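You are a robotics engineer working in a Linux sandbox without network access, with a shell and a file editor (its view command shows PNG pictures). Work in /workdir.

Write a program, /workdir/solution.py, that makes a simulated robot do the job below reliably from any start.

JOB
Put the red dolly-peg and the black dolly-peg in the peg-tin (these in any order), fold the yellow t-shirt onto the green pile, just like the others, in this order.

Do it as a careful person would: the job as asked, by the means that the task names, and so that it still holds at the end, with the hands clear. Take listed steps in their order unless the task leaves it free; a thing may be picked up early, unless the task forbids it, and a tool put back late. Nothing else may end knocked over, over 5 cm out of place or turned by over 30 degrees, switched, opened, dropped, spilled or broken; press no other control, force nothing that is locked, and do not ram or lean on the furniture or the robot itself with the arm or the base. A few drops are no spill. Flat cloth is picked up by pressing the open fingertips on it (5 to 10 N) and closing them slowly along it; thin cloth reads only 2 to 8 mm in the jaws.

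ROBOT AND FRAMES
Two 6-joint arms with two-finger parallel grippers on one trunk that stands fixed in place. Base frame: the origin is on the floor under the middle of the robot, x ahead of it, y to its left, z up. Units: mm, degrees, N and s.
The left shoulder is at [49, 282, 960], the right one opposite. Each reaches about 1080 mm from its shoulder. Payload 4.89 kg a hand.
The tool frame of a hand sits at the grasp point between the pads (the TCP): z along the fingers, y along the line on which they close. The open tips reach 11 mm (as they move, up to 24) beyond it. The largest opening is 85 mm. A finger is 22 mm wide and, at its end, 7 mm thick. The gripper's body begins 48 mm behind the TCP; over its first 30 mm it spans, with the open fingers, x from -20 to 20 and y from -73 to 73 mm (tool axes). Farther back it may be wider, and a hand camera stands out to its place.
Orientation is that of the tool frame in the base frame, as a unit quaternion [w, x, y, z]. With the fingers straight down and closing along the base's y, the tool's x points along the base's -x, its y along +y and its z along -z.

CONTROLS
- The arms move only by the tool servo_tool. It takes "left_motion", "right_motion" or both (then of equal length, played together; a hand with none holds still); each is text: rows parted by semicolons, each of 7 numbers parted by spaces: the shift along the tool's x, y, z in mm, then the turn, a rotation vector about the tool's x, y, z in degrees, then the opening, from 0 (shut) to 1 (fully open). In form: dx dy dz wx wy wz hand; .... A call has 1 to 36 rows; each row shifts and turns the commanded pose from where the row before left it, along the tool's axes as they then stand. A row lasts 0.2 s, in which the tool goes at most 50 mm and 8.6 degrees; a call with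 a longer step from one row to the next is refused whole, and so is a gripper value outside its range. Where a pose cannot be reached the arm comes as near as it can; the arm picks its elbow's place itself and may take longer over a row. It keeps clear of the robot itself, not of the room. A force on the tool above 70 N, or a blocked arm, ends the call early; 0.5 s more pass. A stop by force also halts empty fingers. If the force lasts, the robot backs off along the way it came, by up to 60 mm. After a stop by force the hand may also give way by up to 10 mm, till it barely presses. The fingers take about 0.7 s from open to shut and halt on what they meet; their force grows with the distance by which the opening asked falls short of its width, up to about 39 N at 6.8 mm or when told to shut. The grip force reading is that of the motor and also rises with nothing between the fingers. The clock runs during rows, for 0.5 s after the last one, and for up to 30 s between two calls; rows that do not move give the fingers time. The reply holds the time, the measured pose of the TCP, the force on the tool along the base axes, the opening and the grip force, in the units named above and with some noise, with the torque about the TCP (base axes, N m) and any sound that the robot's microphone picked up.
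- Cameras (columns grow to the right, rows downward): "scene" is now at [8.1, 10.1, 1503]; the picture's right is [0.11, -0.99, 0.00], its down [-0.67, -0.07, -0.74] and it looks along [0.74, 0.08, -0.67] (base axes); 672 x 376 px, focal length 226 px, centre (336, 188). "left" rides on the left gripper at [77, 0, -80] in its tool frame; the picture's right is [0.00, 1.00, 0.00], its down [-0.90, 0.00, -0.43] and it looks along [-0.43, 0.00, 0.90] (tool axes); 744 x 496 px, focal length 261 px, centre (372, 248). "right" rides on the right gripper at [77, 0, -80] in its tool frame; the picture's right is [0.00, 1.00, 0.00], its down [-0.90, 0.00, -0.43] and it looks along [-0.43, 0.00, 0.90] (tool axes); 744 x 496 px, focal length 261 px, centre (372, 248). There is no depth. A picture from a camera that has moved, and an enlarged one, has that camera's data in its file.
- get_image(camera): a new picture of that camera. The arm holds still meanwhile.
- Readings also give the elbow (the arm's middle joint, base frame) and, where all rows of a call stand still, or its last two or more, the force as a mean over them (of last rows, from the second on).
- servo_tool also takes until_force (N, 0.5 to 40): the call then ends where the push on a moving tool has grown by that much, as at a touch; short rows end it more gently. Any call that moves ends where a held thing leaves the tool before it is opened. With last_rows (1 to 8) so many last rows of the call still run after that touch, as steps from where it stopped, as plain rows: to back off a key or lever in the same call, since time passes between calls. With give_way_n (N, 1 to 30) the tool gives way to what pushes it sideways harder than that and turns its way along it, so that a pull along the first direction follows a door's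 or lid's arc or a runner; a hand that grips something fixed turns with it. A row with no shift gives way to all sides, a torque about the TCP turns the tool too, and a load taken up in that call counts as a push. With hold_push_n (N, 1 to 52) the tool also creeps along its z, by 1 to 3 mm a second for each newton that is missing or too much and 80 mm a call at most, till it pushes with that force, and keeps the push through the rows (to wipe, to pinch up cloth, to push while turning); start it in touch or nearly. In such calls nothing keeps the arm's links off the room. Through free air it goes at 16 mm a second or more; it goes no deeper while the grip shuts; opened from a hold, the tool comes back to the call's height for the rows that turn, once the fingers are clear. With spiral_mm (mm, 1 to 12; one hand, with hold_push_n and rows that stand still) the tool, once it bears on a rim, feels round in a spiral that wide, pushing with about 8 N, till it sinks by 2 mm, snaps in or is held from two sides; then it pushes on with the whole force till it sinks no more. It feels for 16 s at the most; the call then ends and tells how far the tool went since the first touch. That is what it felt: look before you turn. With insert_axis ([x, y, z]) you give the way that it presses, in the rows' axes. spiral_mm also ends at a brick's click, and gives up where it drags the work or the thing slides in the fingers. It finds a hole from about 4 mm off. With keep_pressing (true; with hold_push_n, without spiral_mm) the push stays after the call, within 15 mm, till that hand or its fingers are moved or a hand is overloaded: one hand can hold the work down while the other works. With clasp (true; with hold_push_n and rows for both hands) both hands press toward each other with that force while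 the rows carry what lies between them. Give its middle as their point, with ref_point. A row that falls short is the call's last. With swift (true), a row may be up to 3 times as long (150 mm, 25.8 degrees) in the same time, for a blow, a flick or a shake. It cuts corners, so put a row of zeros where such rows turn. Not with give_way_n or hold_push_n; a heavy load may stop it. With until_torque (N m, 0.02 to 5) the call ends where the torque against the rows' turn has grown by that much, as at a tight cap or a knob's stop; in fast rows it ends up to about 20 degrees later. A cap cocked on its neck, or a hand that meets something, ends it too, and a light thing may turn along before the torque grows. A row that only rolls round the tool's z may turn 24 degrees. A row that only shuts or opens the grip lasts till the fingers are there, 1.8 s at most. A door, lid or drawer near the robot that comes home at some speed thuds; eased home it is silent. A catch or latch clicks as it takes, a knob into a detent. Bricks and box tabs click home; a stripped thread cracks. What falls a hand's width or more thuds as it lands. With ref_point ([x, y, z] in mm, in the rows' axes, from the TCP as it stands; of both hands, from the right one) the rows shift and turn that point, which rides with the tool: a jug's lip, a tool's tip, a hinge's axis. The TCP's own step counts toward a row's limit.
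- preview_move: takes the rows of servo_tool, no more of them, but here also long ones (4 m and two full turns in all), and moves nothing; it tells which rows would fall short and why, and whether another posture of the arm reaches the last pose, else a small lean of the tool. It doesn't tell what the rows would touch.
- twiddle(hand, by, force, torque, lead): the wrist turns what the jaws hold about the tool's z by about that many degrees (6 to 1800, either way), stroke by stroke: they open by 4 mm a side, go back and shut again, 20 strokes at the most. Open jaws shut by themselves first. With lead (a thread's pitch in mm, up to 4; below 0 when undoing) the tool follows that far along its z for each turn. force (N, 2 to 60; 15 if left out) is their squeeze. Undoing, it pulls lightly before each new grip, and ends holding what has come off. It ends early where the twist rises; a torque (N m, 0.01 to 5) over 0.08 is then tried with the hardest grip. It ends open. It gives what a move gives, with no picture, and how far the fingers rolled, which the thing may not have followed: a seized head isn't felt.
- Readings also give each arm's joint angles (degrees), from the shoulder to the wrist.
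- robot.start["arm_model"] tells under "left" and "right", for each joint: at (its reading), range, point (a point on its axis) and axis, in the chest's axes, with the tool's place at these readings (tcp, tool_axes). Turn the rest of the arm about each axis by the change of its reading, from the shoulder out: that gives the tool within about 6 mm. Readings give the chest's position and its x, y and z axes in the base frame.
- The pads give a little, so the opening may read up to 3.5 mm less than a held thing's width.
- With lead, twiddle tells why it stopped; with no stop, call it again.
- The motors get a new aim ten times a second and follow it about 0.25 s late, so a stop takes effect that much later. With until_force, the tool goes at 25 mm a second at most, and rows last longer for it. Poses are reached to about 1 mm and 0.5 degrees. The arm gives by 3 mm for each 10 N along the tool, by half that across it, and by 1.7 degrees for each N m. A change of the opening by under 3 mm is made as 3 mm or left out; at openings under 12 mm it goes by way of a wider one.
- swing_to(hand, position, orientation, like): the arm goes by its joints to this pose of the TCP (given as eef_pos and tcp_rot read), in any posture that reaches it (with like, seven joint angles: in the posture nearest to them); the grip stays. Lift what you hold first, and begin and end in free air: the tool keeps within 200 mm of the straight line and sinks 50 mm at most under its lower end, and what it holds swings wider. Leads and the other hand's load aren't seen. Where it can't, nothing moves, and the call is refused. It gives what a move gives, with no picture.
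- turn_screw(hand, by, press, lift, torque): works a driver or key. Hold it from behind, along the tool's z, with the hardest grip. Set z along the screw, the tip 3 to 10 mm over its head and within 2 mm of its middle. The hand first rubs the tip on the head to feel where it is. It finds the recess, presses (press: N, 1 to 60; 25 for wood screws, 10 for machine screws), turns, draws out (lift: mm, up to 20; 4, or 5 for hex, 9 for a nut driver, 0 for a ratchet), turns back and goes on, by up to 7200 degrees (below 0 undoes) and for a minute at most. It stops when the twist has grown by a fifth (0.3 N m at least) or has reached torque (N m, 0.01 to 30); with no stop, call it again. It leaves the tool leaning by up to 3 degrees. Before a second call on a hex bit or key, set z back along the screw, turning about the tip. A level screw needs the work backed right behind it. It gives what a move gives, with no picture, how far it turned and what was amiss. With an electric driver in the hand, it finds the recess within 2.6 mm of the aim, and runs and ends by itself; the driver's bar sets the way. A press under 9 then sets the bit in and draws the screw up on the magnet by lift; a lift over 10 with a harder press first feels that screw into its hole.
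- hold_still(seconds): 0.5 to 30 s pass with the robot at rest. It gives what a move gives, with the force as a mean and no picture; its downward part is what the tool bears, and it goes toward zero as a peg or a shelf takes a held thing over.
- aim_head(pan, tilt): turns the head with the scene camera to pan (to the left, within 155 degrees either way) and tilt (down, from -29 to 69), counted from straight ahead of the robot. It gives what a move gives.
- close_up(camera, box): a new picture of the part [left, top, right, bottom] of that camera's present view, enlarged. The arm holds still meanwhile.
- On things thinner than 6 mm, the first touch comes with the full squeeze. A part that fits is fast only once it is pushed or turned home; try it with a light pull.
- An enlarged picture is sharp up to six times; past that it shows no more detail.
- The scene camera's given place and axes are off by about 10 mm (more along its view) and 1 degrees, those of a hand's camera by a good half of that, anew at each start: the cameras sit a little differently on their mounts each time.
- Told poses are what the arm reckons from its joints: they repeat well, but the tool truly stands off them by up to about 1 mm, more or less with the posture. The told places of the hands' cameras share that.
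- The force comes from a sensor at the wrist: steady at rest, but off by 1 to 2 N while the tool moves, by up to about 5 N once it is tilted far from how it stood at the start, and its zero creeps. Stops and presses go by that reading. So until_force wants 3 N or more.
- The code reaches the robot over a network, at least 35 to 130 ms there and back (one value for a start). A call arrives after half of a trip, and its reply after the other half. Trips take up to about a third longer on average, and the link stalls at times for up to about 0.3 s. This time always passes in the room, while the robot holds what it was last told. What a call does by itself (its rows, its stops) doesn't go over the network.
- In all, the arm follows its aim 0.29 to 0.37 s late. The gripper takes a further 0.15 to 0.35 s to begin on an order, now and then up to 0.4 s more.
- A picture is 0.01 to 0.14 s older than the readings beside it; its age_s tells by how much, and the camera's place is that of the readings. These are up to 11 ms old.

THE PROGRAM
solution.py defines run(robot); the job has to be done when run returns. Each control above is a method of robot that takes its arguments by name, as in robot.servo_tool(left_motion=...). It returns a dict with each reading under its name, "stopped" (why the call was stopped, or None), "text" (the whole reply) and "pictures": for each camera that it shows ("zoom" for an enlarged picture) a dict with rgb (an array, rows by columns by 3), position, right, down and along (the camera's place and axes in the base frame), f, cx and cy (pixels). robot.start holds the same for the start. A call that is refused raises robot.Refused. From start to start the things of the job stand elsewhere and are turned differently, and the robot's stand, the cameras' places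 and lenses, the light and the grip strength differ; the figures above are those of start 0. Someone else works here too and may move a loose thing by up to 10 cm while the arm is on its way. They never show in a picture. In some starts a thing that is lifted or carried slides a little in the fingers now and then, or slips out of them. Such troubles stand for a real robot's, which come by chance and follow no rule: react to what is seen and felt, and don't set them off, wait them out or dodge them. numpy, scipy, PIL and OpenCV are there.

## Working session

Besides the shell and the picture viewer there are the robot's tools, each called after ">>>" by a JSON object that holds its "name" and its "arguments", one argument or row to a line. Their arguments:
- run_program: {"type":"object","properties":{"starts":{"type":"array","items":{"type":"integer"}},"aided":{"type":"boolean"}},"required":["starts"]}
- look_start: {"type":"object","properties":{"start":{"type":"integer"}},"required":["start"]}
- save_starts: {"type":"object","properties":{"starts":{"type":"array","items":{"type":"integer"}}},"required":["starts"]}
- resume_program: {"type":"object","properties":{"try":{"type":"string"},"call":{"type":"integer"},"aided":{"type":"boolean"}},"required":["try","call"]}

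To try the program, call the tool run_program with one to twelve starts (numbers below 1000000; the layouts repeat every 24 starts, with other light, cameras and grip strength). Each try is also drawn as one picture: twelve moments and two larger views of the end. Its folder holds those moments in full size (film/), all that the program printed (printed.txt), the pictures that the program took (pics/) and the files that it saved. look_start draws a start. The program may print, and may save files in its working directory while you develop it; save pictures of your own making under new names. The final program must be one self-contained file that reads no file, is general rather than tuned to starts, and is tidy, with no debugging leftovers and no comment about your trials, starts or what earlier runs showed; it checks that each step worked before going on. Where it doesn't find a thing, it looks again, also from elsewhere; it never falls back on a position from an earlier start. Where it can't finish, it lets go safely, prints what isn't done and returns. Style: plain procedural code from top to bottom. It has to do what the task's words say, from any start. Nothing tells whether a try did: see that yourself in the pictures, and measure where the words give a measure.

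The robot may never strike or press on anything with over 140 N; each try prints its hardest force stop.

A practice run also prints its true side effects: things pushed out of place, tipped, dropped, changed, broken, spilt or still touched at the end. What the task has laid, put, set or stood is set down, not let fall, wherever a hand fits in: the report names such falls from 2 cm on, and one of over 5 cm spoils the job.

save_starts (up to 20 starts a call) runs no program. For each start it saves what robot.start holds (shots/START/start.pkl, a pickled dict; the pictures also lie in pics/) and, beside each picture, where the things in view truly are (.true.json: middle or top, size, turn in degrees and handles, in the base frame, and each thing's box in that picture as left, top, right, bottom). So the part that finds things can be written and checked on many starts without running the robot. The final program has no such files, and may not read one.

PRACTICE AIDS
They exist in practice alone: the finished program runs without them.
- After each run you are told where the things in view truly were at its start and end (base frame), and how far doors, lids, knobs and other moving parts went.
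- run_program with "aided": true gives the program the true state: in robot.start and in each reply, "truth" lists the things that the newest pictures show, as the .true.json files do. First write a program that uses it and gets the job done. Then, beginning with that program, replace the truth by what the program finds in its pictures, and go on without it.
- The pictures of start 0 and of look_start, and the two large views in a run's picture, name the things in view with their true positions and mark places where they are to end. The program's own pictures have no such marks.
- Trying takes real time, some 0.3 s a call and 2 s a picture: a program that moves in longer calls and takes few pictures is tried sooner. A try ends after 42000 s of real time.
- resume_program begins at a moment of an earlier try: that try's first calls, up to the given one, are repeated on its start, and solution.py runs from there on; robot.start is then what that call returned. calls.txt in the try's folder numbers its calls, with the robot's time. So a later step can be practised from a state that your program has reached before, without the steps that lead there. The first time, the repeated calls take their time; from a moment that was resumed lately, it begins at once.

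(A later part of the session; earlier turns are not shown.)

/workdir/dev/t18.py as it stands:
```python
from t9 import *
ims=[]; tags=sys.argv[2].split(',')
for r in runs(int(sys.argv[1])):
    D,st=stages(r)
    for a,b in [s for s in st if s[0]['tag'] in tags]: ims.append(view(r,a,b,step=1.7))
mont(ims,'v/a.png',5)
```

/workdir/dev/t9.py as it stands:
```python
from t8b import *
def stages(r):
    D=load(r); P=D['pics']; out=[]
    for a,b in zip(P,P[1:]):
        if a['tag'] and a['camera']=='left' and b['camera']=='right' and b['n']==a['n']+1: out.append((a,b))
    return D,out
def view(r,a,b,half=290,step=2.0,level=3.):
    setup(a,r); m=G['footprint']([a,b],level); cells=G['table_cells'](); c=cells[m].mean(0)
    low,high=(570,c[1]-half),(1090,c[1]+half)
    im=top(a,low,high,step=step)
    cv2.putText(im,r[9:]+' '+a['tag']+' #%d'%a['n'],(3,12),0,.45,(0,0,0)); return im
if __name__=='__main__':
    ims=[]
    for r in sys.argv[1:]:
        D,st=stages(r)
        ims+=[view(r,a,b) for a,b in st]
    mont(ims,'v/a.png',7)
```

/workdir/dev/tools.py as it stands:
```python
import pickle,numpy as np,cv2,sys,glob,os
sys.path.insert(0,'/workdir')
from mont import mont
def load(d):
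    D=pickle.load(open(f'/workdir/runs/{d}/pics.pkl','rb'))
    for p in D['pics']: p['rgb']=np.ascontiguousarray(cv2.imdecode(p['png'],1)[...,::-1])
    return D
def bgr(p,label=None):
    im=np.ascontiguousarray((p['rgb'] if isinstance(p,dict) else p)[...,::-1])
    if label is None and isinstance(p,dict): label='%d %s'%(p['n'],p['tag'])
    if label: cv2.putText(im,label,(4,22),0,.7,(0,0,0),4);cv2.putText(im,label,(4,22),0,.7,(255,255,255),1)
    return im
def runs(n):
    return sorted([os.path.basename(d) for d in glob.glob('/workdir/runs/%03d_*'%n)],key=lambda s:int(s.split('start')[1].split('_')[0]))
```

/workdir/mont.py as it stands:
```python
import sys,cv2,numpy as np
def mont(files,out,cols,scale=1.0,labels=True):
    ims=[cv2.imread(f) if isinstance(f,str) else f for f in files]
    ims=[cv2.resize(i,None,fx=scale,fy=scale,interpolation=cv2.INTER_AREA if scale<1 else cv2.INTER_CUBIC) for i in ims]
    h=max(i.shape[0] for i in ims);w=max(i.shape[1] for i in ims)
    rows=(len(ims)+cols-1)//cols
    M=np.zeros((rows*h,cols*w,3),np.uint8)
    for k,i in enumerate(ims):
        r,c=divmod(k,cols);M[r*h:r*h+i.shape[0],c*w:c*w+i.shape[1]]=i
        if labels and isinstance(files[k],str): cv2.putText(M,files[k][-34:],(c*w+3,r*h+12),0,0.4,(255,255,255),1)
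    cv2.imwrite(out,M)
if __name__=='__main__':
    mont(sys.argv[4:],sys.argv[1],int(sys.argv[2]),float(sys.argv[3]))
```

View /workdir/runs/016_start4/film.png

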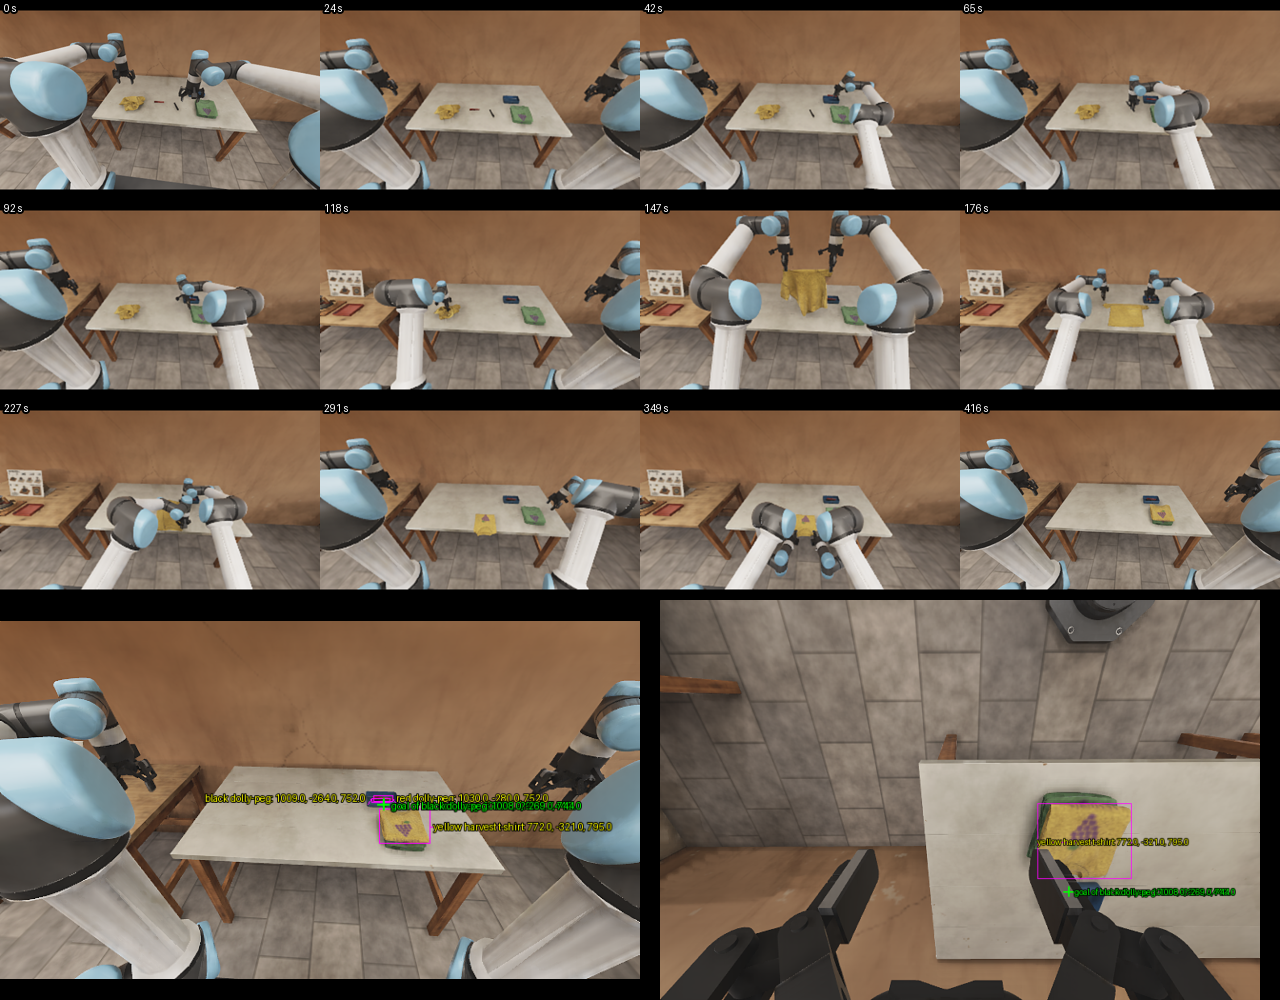

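```bash
cd /workdir && cat > dev/t20.py <<'E'
from tools import *
# zoom pictures with given tag, all starts of a run
ims=[]; tags=sys.argv[2].split(',')
cam=sys.argv[3] if len(sys.argv)>3 else 'scene'
sel=sys.argv[4].split(',') if len(sys.argv)>4 else None
for r in runs(int(sys.argv[1])):
    if sel and r.split('start')[1] not in sel: continue
    D=load(r)
    for p in D['pics']:
        if p['tag'] in tags and p['camera'] in cam.split(','):
            im=bgr(p,r[9:]+' '+p['tag']); h,w=im.shape[:2]; s=480/w
            ims.append(cv2.resize(im,None,fx=s,fy=s,interpolation=cv2.INTER_AREA))
mont(ims,'v/a.png',4)
E
python3 dev/t20.py 16 laid; cp v/a.png v/b.png; python3 dev/t18.py 16 transfer; grep -h "final\|packet\|hangs" runs/016_start*/log.txt | cut -c1-200
```

```text
   packet True [731.7, 22.0, 182.6, 0.0, 166.9, 187.9] 0
   hangs (np.float64(150.0), np.False_)
   final [-5.5, -102.6] 1.0 [179.4, 194.2] [-103.4, -132.7] [93.7, 76.0] 0
   packet True [719.7, 3.8, 181.6, 0.0, 146.8, 193.0] 0
   hangs (np.float64(150.0), np.False_)
   final [-2.1, -90.2] -0.2 [179.9, 197.7] [-104.6, -124.2] [100.5, 89.6] 0
   packet True [724.7, 22.6, 181.7, 0.0, 161.0, 180.8] 0
   hangs (np.float64(150.0), np.False_)
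   final [-2.3, -89.5] 0.9 [175.2, 188.0] [-96.2, -126.2] [94.7, 86.7] 0
   packet False [801.9, 9.2, 180.7, 0.0, 190.8, 181.9] 624
   hangs (np.float64(150.0), np.False_)
   final [4.1, -100.6] -2.5 [221.6, 187.4] [-97.5, -104.4] [99.2, 120.3] 536
   packet True [766.3, -10.7, 178.2, 0.0, 201.4, 185.5] 638
   hangs (np.float64(150.0), np.False_)
   final [8.1, -102.4] -2.2 [223.5, 192.4] [-97.8, -108.2] [102.1, 122.1] 573
   packet True [731.6, 23.7, 185.4, 0.0, 171.5, 188.8] 0
   hangs (np.float64(150.0), np.False_)
   final [-9.0, -91.1] 1.9 [176.4, 193.2] [-108.7, -136.7] [91.3, 86.5] 0
   packet True [718.1, 10.2, 186.0, 0.0, 153.2, 182.9] 0
   hangs (np.float64(150.0), np.False_)
   packet True [725.1, 4.3, 180.6, 0.0, 138.2, 196.8] 0
   hangs (np.float64(150.0), np.False_)
   final [-1.3, -91.1] -0.2 [177.1, 203.9] [-106.0, -127.4] [102.9, 85.9] 0
   packet True [760.4, 21.8, 186.4, 0.0, 163.0, 178.2] 0
   hangs (np.float64(150.0), np.False_)
   final [-19.4, -74.3] 8.8 [171.5, 184.3] [-112.1, -122.4] [93.0, 100.4] 0
   packet True [724.9, 20.5, 184.4, 0.0, 164.2, 185.5] 0
   hangs (np.float64(150.0), np.False_)
   final [-11.2, -95.7] 4.7 [176.7, 191.5] [-106.7, -130.8] [93.4, 84.3] 0
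   packet True [762.0, 4.5, 179.9, 0.0, 192.3, 181.6] 604
   hangs (np.float64(150.0), np.False_)
   final [6.4, -103.4] -2.8 [223.9, 186.9] [-97.5, -111.3] [95.9, 118.9] 567
   packet True [725.0, 1.3, 179.9, 0.0, 161.0, 187.4] 0
   hangs (np.float64(150.0), np.False_)
   final [-1.6, -83.2] 0.8 [170.0, 191.8] [-98.1, -128.7] [96.1, 87.6] 0
```

View /workdir/v/b.png

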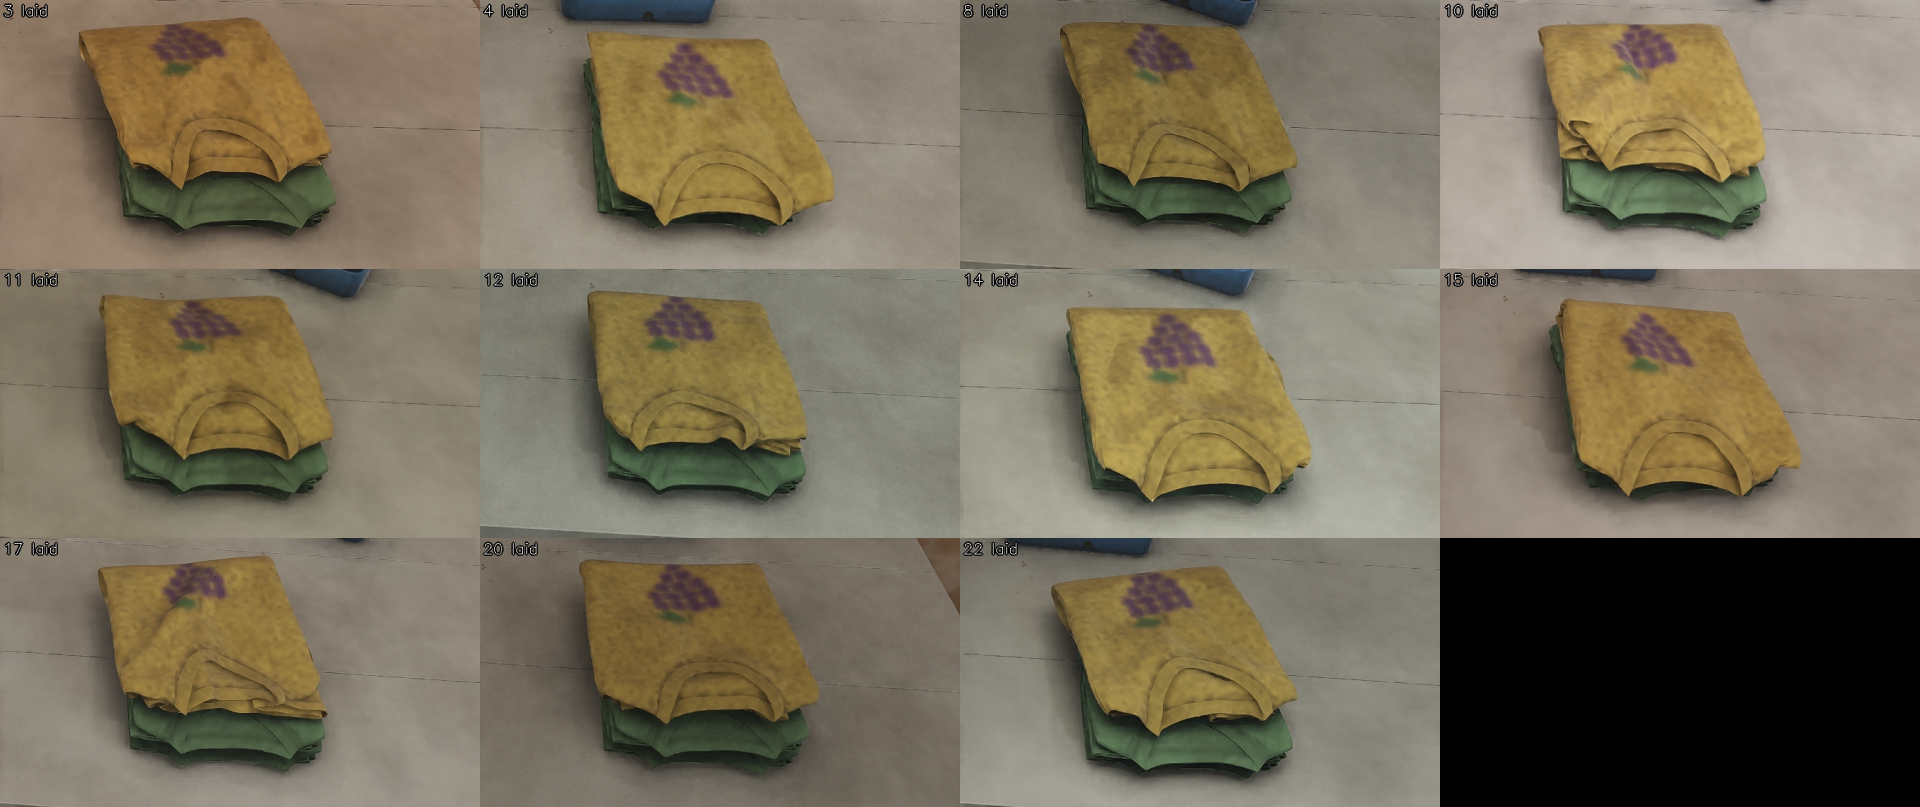

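View /workdir/v/a.png

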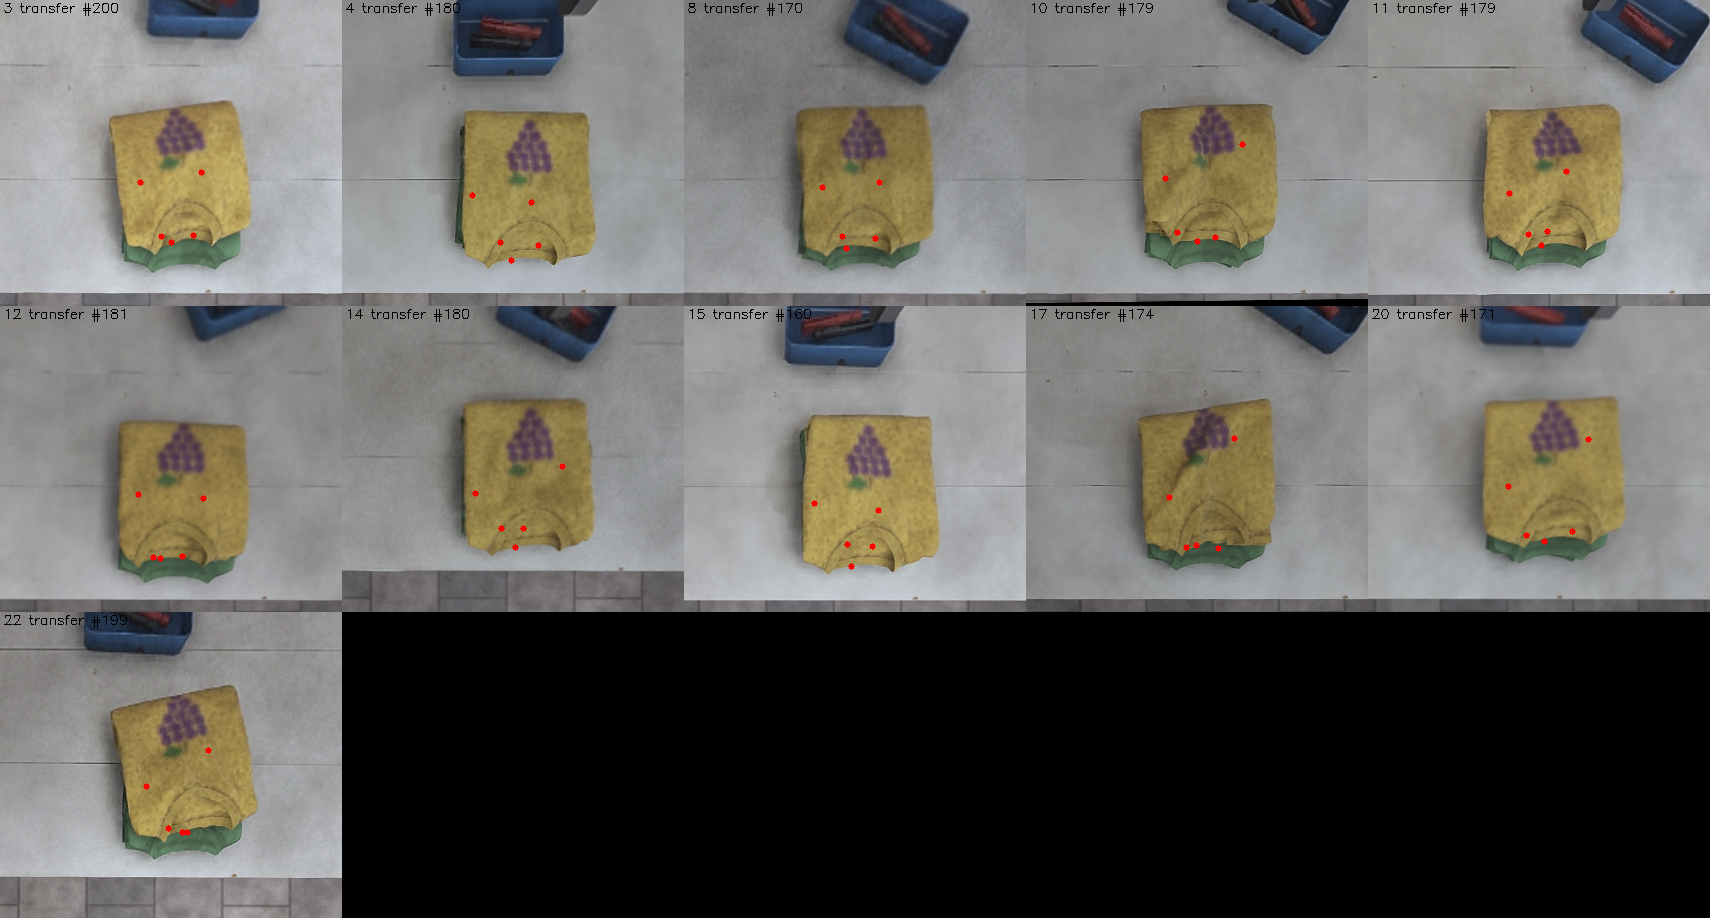

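```bash
cd /workdir && cat src/d_shirt.py; cat dev/t9.py; cat dev/t12.py
```

```text
# ---------------------------------------------------------------- seeing the shirt

CELL = 2.0
BODY_WIDTH, BODY_LENGTH = 316.0, 438.0


def cloth_pixels(picture):
    """The pixels that show the yellow shirt."""
    if "cloth" not in picture:
        parts = blobs(morph(colours(picture)["yellow"], cv2.MORPH_CLOSE, 2), 40)
        large = [part for part in parts if part.sum() > 0.05 * parts[0].sum()]
        picture["cloth"] = ndimage.binary_fill_holes(np.any(large or [np.zeros(picture["rgb"].shape[:2], bool)], 0))
    return picture["cloth"]


def table_cells():
    near, right, left = S["edges"]
    return grid((near - 60, right), (1300.0, left), CELL)


def value_at(image, spots):
    """An image of the table's cells, read at spots."""
    index = (np.asarray(spots) - (S["edges"][0] - 60, S["edges"][1])) / CELL
    return ndimage.map_coordinates(image, np.moveaxis(index, -1, 0), order=1, mode="nearest")


def clear_pixels(picture):
    """The pixels in which a hand's own fingers cannot be."""
    rows, columns = np.indices(picture["rgb"].shape[:2])
    return (rows < picture["cy"] + 0.14 * picture["f"]) | (np.abs(columns - picture["cx"]) > 0.9 * picture["f"])


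def footprint(pictures, level, pixels=cloth_pixels):
    """The cells that the shirt, or another thing's pixels, cover at a level over the table in all pictures that show them."""
    cells, z = table_cells(), S["table"] + level
    shown, denied = np.zeros((2, *cells.shape[:2]), bool)
    for picture in pictures:
        cloth = pixels(picture)
        shown |= from_above(picture, cloth, cells, z) > 0.5
        if picture["camera"] != "scene":
            denied |= from_above(picture, clear_pixels(picture) & ~cloth, cells, z) > 0.5
    parts = blobs(morph(shown & ~denied, cv2.MORPH_OPEN, 1), 300)
    return ndimage.binary_fill_holes(parts[0]) if parts else None


def heights(pictures, mask, base):
    """The height of the cloth over each cell, from where its weave matches in two pictures."""
    part = ndimage.find_objects(morph(mask, cv2.MORPH_DILATE, 8).astype(int))[0]
    cells, weight = table_cells()[part], morph(mask, cv2.MORPH_ERODE, 1)[part].astype(np.float32)
    shades = [np.log(cv2.GaussianBlur(p["rgb"].astype(np.float32), (0, 0), 0.6)[..., :2].mean(2) + 6.0) for p in pictures]
    levels = np.arange(-4.0, 70.0, 2.0)
    scores = []
    for level in levels:
        seen = [from_above(p, shade, cells, S["table"] + base + level) for p, shade in zip(pictures, shades)]
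        a, b = (np.clip(s - cv2.GaussianBlur(s, (0, 0), 2.5), -0.05, 0.05) * weight for s in seen)
        ab, aa, bb = (cv2.GaussianBlur(v, (0, 0), 4.0) for v in (a * b, a * a, b * b))
        scores.append(ab / np.sqrt(aa * bb + 1e-12) - 0.001 * level)
    result = np.zeros(mask.shape)
    result[part] = ndimage.median_filter(levels[np.argmax(scores, 0)], 5)
    return result * mask


def outline_of(mask):
    """Points about 2 mm apart round a footprint, anticlockwise."""
    contour = max(cv2.findContours(mask.astype(np.uint8), cv2.RETR_EXTERNAL, cv2.CHAIN_APPROX_NONE)[0], key=len)[:, 0]
    points = ndimage.gaussian_filter1d(table_cells()[contour[:, 1], contour[:, 0]], 1.5, axis=0, mode="wrap")
    points = points if cv2.contourArea(points.astype(np.float32), True) > 0 else points[::-1]
    run = np.concatenate([[0.0], np.cumsum(np.linalg.norm(np.diff(points, axis=0), axis=1))])
    return np.stack([np.interp(np.arange(0.0, run[-1], CELL), run, points[:, k]) for k in (0, 1)], 1)


def corners_of(outline):
    """The outline's outer corners as (tip, outward direction, degrees by which the outline turns there)."""
    before, after = outline - np.roll(outline, 17, 0), np.roll(outline, -17, 0) - outline
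    turn = wrap(np.degrees(np.arctan2(*after.T[::-1]) - np.arctan2(*before.T[::-1])))
    peaks = np.nonzero((turn >= ndimage.maximum_filter1d(turn, 25, mode="wrap")) & (turn > 27))[0]
    return [(outline[k], unit(unit(before[k]) - unit(after[k])), turn[k]) for k in peaks]


def describe(pictures, level=3.0, base=0.0):
    """What two pictures from above show of the shirt, or None."""
    mask = footprint(pictures, base + level)
    if mask is None:
        return None
    cells, outline = table_cells(), outline_of(mask)
    printed = np.any([from_above(p, colours(p)["purple"], cells, S["table"] + base + level) > 0.5 for p in pictures], 0)
    inside = CELL * (ndimage.distance_transform_edt(mask) - ndimage.distance_transform_edt(~mask) + 0.5 - mask)
    return dict(spots=cells[mask], middle=cells[mask].mean(0), outline=outline, corners=corners_of(outline), inside=inside,
                height=heights(pictures, mask, base), print=cells[printed & (inside > 6)])


def look_down(middle):
    """Pictures of both hands' cameras from high over the near half of the table, either side of a y."""
    goals = {}
    for hand in HANDS:
        position = above((S["edges"][0] + 140, middle + 150.0 * SIDE[hand]), 390.0)
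        while reach_left(hand, position, tool(0.0, 9.0)) < 10:
            position[:2] -= 10.0 * direction(outward(hand, position))
        goals[hand] = position, tool(0.0, 9.0), FULL_OPENING
    travel(goals)
    return [take(hand) for hand in HANDS]


def look_at_shirt(middle=None, level=3.0, base=0.0):
    """The shirt as seen from above a y, or else from above where the scene camera shows it."""
    for _ in range(4):
        if middle is None:
            travel({hand: parked(hand) for hand in HANDS})
            rough = footprint([table_view()], 10.0)
            middle = np.mean(S["edges"][1:]) if rough is None else table_cells()[rough][:, 1].mean()
        seen = describe(look_down(middle), level, base)
        if seen is not None and abs(seen["middle"][1] - middle) < 130:
            return seen
        middle = seen and seen["middle"][1]
    raise GiveUp("the shirt was not found on the table")


def hanging_shirt():
    """How far the shirt hangs below the two hands that hold it, and whether its print faces the robot."""
    top = np.mean([held_spot(hand) for hand in HANDS], 0)
    picture = take("scene", [top + (x, y, z) for x in (-60, 60) for y in (-340, 340) for z in (-520, 60)])
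    cloth = cloth_pixels(picture)
    if not cloth.any():
        return 400.0, True
    origin, ways = rays(picture, np.argwhere(cloth)[:, ::-1])
    lowest = np.percentile(origin[2] + ways[:, 2] * (top[0] - origin[0]) / ways[:, 0], 0.1)
    return np.clip(top[2] - lowest, 150.0, 450.0), colours(picture)["purple"][cloth].mean() > 0.004


def find_hem(seen):
    """The flaw and the two corners of the edge that is most like a hem: flat, straight and between two parallel sides."""
    best = np.inf, None, None
    ups = np.arange(30.0, 160.0, 25.0)
    for first, second in itertools.permutations(seen["corners"], 2):
        span = second[0] - first[0]
        length, inward = np.linalg.norm(span), leftward(unit(span))
        if not 235 < length < 345:
            continue
        edge = first[0] + np.linspace(0.08, 0.92, 16)[:, None] * span
        bulge = value_at(seen["inside"], edge)
        height = np.median(value_at(seen["height"], edge[2:-2] + np.array([16.0, 26.0, 36.0, 50.0, 70.0])[:, None, None] * inward))
        sides = np.array([value_at(seen["inside"], corner[0] + ups[:, None] * inward) for corner in (first, second)]).T
        slopes, starts = np.polyfit(ups, sides, 1)
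        flaw = (abs(length - 305) / 30 + np.maximum(bulge / 15, -bulge / 4).mean() + max(height - 4, 0) / 3
                + (sides - starts - ups[:, None] * slopes).std(0).sum() / 2 + 8 * abs(slopes.sum()) + 4 * np.abs(slopes).max()
                + np.maximum(np.abs(starts - 3) - 8, 0).sum() / 5 + max(85000 - CELL ** 2 * len(seen["spots"]), 0) / 6000)
        if flaw < best[0]:
            best = flaw, first, second
    return best


def sleeve_ends(seen, first, second):
    """The tips that stand out farthest to either side of the body, well away from the hem between two spots."""
    across = unit(second - first)
    up = (seen["outline"] - first) @ leftward(across)
    upper = seen["outline"][up >= min(0.45 * up.max(), up.max())]
    return [tip_toward(seen, upper, unit(side * across + 0.25 * leftward(across))) for side in (-1, 1)]


def trailing_tips(seen, ahead):
    """Of a shirt that was laid out in a direction, the tip that hung lowest and the held end that is farther from it."""
    lowest = tip_toward(seen, seen["outline"], -ahead)
    along = seen["outline"] @ ahead
    leading = seen["outline"][along > along.max() - 0.35 * np.ptp(along)]
    ends = [tip_toward(seen, leading, unit(side * leftward(ahead) + 0.3 * ahead)) for side in (-1, 1)]
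    return [lowest, max(ends, key=lambda end: np.linalg.norm(end[0] - lowest[0]))]


def tip_toward(seen, points, way):
    """The outline's farthest point in a direction and the outward direction of the cloth that ends there."""
    tip = points[np.argmax(points @ way)]
    return tip, unit(tip - seen["spots"][np.linalg.norm(seen["spots"] - tip, axis=1) < 45].mean(0))


def far_tips(seen, turn):
    """The two ends of the footprint along its longest line, turned by some degrees."""
    outline = seen["outline"]
    distances = np.linalg.norm(outline[:, None] - outline, axis=2)
    a, b = np.unravel_index(distances.argmax(), distances.shape)
    way = direction(heading(outline[a] - outline[b]) + turn)
    return [(outline[np.argmax(side * outline @ way)], side * way) for side in (-1, 1)]


def to_table(lie, local):
    """Spots of the shirt (across to its left, up from its hem) on the table, for a lie (x, y, heading, skew)."""
    local, ahead = np.asarray(local, float), direction(lie[2])
    return np.asarray(lie[:2]) + local[..., :1] * (leftward(ahead) + lie[3] * ahead) + local[..., 1:] * ahead


def to_shirt(lie, spots):
    ahead = direction(lie[2])
    across = (spots - lie[:2]) @ leftward(ahead)
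    return np.stack([across, (spots - lie[:2]) @ ahead - lie[3] * across], -1)


def fit_shirt(seen):
    """The lie (x, y, heading, skew, width, where the hem ends) of an open shirt that fits best, and its misfit in mm."""
    def misfit(lie):
        half = [(lie[4] / 2, up) for up in range(50, 231, 30)] + [(across, lie[5]) for across in (20, 60, 100, 130)]
        half += [(125, 406), (100, 417), (75, 428), (52, BODY_LENGTH - 2), (15, 424)]
        local = np.array(half + [(-across, up) for across, up in half])
        return np.append(value_at(seen["inside"], to_table(lie, local)),
                         [0.4 * (lie[4] - BODY_WIDTH), 0.2 * (lie[5] - 10), 20 * lie[3]])

    fits = [least_squares(misfit, [*seen["middle"] - 230 * direction(turn), turn, 0.0, BODY_WIDTH, 10.0], loss="soft_l1",
                          f_scale=4.0, x_scale=(1, 1, 0.3, 0.005, 1, 1), max_nfev=40)
            for turn in range(0, 360, 45)]
    best = min(fits, key=lambda fit: fit.cost)
    return best.x, np.abs(best.fun).mean()


def unevenness(seen, lie):
    """The height of the highest folds on the shirt's body."""
    return np.percentile(value_at(seen["height"], to_table(lie, grid((-120, 60), (121, 380), 8.0))), 95)
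from t8b import *
def stages(r):
    D=load(r); P=D['pics']; out=[]
    for a,b in zip(P,P[1:]):
        if a['tag'] and a['camera']=='left' and b['camera']=='right' and b['n']==a['n']+1: out.append((a,b))
    return D,out
def view(r,a,b,half=290,step=2.0,level=3.):
    setup(a,r); m=G['footprint']([a,b],level); cells=G['table_cells'](); c=cells[m].mean(0)
    low,high=(570,c[1]-half),(1090,c[1]+half)
    im=top(a,low,high,step=step)
    cv2.putText(im,r[9:]+' '+a['tag']+' #%d'%a['n'],(3,12),0,.45,(0,0,0)); return im
if __name__=='__main__':
    ims=[]
    for r in sys.argv[1:]:
        D,st=stages(r)
        ims+=[view(r,a,b) for a,b in st]
    mont(ims,'v/a.png',7)
from t9 import *
import re
def fine(r,a,b,level,pile=None,size=340,cam=1):
    setup(a,r); m=G['footprint']([a,b],level); c=G['table_cells']()[m]; c=(c.max(0)+c.min(0))/2
    low,high=c-size/2,c+size/2-.01
    im=top((a,b)[cam],low,high,z=740+level,step=.85)
    if pile is not None:
        pts=G['to_table']([*pile[:3],0],[(94.5*i,114.5*j+7) for i,j in ((1,1),(1,-1),(-1,-1),(-1,1))])
        cv2.polylines(im,[((high-pts)[:,::-1]/.85).astype(np.int32)],True,(255,0,0),1)
    cv2.putText(im,r[4:]+' '+a['tag']+' #%d'%a['n'],(3,12),0,.45,(0,0,0)); return im
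def pile_at(r,n):
    p=None
    for l in open(f'runs/{r}/log.txt'):
        if l.startswith('#%d '%n): return p
        if l.startswith('   pile'): p=np.array(eval(re.findall(r'\[[^\]]*\]',l)[0]))
if __name__=='__main__':
    ims=[]
    for r in sys.argv[1:]:
        D,st=stages(r); row=[]
        for a,b in st:
            if a['tag'] in('half','turn'): row.append(fine(r,a,b,12.))
            if a['tag']=='transfer': row.append(fine(r,a,b,52.,pile_at(r,a['n'])))
        row.append(fine(r,*st[-1],52.))
        p=[p for p in D['pics'] if p['camera']=='scene'][-1]; im=bgr(p,'')[:,120:552]; row.append(cv2.resize(im,(400,400)))
        ims+=(row+[np.zeros_like(row[0])]*5)[:5 if len(row)>4 else 4]
    mont(ims,'v/a.png',5 if len(row)>4 else 4)
```

```bash
cd /workdir && cat src/b_see.py; python3 dev/t18.py 16 top
```

```text
# ---------------------------------------------------------------- pictures

def take(camera, around=None):
    """A picture of a camera, enlarged to hold the given points if there are any."""
    robot = S["robot"]
    if around is None:
        picture = dict(robot.get_image(camera=camera)["pictures"][camera], camera=camera)
        S["whole"][camera] = picture
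        return picture
    whole = S["whole"][camera] if camera == "scene" else take(camera)
    pixels = project(whole, around)
    size = whole["rgb"].shape[1::-1]
    low = np.clip(pixels.min(0), 0, np.subtract(size, 40))
    high = np.clip(pixels.max(0), low + 40, size)
    reply = robot.close_up(camera=camera, box=[int(v) for v in (*low, *high)])
    return dict(reply["pictures"]["zoom"], camera=camera)


def camera_pose(picture, mounts=None):
    error = (mounts or S["mount"])[picture["camera"]]
    axes = np.stack([picture["right"], picture["down"], picture["along"]], 1)
    return picture["position"] + axes @ error[:3], axes @ Rotation.from_rotvec(error[3:], degrees=True).as_matrix()


def project(picture, points):
    origin, axes = camera_pose(picture)
    local = (np.asarray(points, float) - origin) @ axes
    depth = np.maximum(local[..., 2:], 1.0)
    return picture["f"] * local[..., :2] / depth + (picture["cx"] - 0.5, picture["cy"] - 0.5)


def rays(picture, pixels, mounts=None):
    origin, axes = camera_pose(picture, mounts)
    flat = (np.asarray(pixels, float) - (picture["cx"] - 0.5, picture["cy"] - 0.5)) / picture["f"]
    return origin, np.concatenate([flat, np.ones_like(flat[..., :1])], -1) @ axes.T


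def on_level(picture, pixels, z, mounts=None):
    origin, ways = rays(picture, pixels, mounts)
    return origin[:2] + ways[..., :2] * (z - origin[2]) / ways[..., 2:]


def grid(low, high, step):
    return np.stack(np.meshgrid(np.arange(low[0], high[0], step), np.arange(low[1], high[1], step), indexing="ij"), -1)


def resample(picture, image, points):
    pixels = project(picture, points).astype(np.float32)
    return cv2.remap(image.astype(np.float32), pixels[..., 0], pixels[..., 1], cv2.INTER_LINEAR)


def from_above(picture, image, cells, z):
    return resample(picture, image, np.concatenate([cells, np.full_like(cells[..., :1], z)], -1))


def table_colour(picture):
    """The colour of the bare table in a picture, which serves as its white."""
    seen = from_above(picture, picture["rgb"], grid((620, -500), (1100, 600), 4.0), S["table"]).reshape(-1, 3)
    seen = seen[seen.min(1) > 60]
    tint = -np.diff(np.log(seen), axis=1)
    seen = seen[(np.abs(tint - (0.05, 0.09)) < 0.2).all(1)]
    return np.median(seen, 0) if len(seen) > 200 else np.array([165.0, 155.0, 140.0])


def colours(picture):
    """Masks of the colours that the job's things have."""
    if "masks" not in picture:
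        if picture["camera"] not in S["white"]:
            S["white"][picture["camera"]] = table_colour(picture)
        rgb = cv2.GaussianBlur(picture["rgb"].astype(np.float32), (0, 0), 0.9) / S["white"][picture["camera"]]
        logs = np.log(rgb + 0.025)
        rg, gb, light = logs[..., 0] - logs[..., 1], logs[..., 1] - logs[..., 2], rgb.max(2)
        neutral = np.hypot(rg, gb) < 0.16
        picture["masks"] = dict(
            yellow=(gb > 0.24) & (gb - 1.5 * rg > 0.13) & (rg > -0.02),
            green=(rg < -0.11) & (gb > 0.08),
            purple=(rg > 0.04) & (gb < -0.14) & (rg > -0.3 * gb) & (light > 0.2),
            blue=(rg + gb < -0.38) & (gb < 0.72 * rg) & (rg < -0.1),
            red=(rg > 0.33) & (gb < 0.4 * rg),
            black=np.hypot(rg, gb) < 0.25,
            soot=(np.abs(rg) < 0.16) & (gb > -0.17) & (gb < 0.12) & (rg + gb > -0.23) & (light < 0.5),
            bare=neutral & (light > 0.55),
            grey=neutral & (light > 0.38),
            light=light)
    return picture["masks"]


def blobs(mask, least=1):
    """The connected parts of a mask, the largest first."""
    labels, count = ndimage.label(mask)
    sizes = np.bincount(labels.ravel(), minlength=count + 1)
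    return [labels == k for k in np.argsort(-sizes) if k and sizes[k] >= least]


def disc(radius):
    size = 2 * int(round(radius)) + 1
    return cv2.getStructuringElement(cv2.MORPH_ELLIPSE, (size, size))


def morph(mask, operation, radius):
    return cv2.morphologyEx(mask.astype(np.uint8), operation, disc(radius)) > 0


def rectangle(points):
    """Middle, long and short size and the heading of the long side of the least rectangle round points."""
    middle, sizes, angle = cv2.minAreaRect(np.asarray(points, np.float32))
    return np.array(middle), max(sizes), min(sizes), wrap(angle + (0 if sizes[0] >= sizes[1] else 90), 180)


# ---------------------------------------------------------------- camera calibration

def texture(picture, cells, z, colour):
    """The fine pattern of a level surface seen from above, and where it is seen."""
    masks = colours(picture)
    seen = morph(from_above(picture, masks[colour], cells, z) > 0.5, cv2.MORPH_CLOSE, 2)
    seen = morph(seen, cv2.MORPH_ERODE, 5).astype(np.float32)
    shade = from_above(picture, np.log(picture["rgb"].mean(2) + 4.0), cells, z) * seen
    fine, coarse = (cv2.GaussianBlur(shade, (0, 0), s) / (cv2.GaussianBlur(seen, (0, 0), s) + 1e-4) for s in (1.3, 5))
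    return np.clip(fine - coarse, -0.06, 0.06) * seen, seen


def texture_pairs(first, second, search, half=18):
    """Cell indices at which two patterns show the same spot."""
    pairs = []
    edge = half + search
    for i in range(edge, first[0].shape[0] - edge, half):
        for j in range(edge, first[0].shape[1] - edge, half + 6):
            patch = np.s_[i - half:i + half + 1, j - half:j + half + 1]
            if min(first[1][patch].mean(), second[1][patch].mean()) < 0.8:
                continue
            score = cv2.matchTemplate(second[0][i - edge:i + edge + 1, j - edge:j + edge + 1], first[0][patch],
                                      cv2.TM_CCOEFF_NORMED)
            a, b = np.unravel_index(score.argmax(), score.shape)
            if score[a, b] < 0.5 or not (0 < a < 2 * search and 0 < b < 2 * search):
                continue
            fine = [(low - high) / (2 * (low + high - 2 * score[a, b]) - 1e-9)
                    for low, high in (score[[a - 1, a + 1], b], score[a, [b - 1, b + 1]])]
            pairs.append((i, j, i + a - search + fine[0], j + b - search + fine[1]))
    return np.array(pairs).reshape(-1, 4)


def calibrate(pictures):
    """Find how the cameras sit on their mounts, from table and floor patterns that several pictures share."""
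    cameras = list(S["mount"])
    spread = np.array([[10, 10, 15, 1, 1, 1] if camera == "scene" else [6, 6, 6, 0.6, 0.6, 0.6] for camera in cameras])
    surfaces = ((S["table"], (560, -800), (1200, 900), 2.0, "bare"), (0.0, (100, -1000), (700, 1000), 5.0, "grey"))
    for search in (16, 6):
        links = []
        for z, low, high, step, colour in surfaces:
            cells = grid(low, high, step)
            used = [p for p in pictures if z > 0 or p["camera"] != "scene"]
            patterns = [texture(picture, cells, z, colour) for picture in used]
            for a in range(len(used)):
                for b in range(a):
                    pairs = texture_pairs(patterns[a], patterns[b], search if z > 0 else search // 2 + 1)
                    if len(pairs):
                        spots = [np.c_[low + step * part, np.full(len(part), z)] for part in (pairs[:, :2], pairs[:, 2:])]
                        links.append((used[a], project(used[a], spots[0]), used[b], project(used[b], spots[1]), z, step))

        def misfit(errors):
            mounts = dict(zip(cameras, errors.reshape(-1, 6) * spread))
            gaps = [(on_level(a, in_a, z, mounts) - on_level(b, in_b, z, mounts)).ravel() / step
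                    for a, in_a, b, in_b, z, step in links]
            return np.concatenate(gaps + [0.5 * errors])

        errors = (np.array([S["mount"][camera] for camera in cameras]) / spread).ravel()
        for scale in (3.0, 0.7):
            errors = least_squares(misfit, errors, loss="cauchy", f_scale=scale, max_nfev=15).x
        S["mount"] = dict(zip(cameras, errors.reshape(-1, 6) * spread))
    return np.mean(np.abs(misfit(errors)) < 1.0)
```

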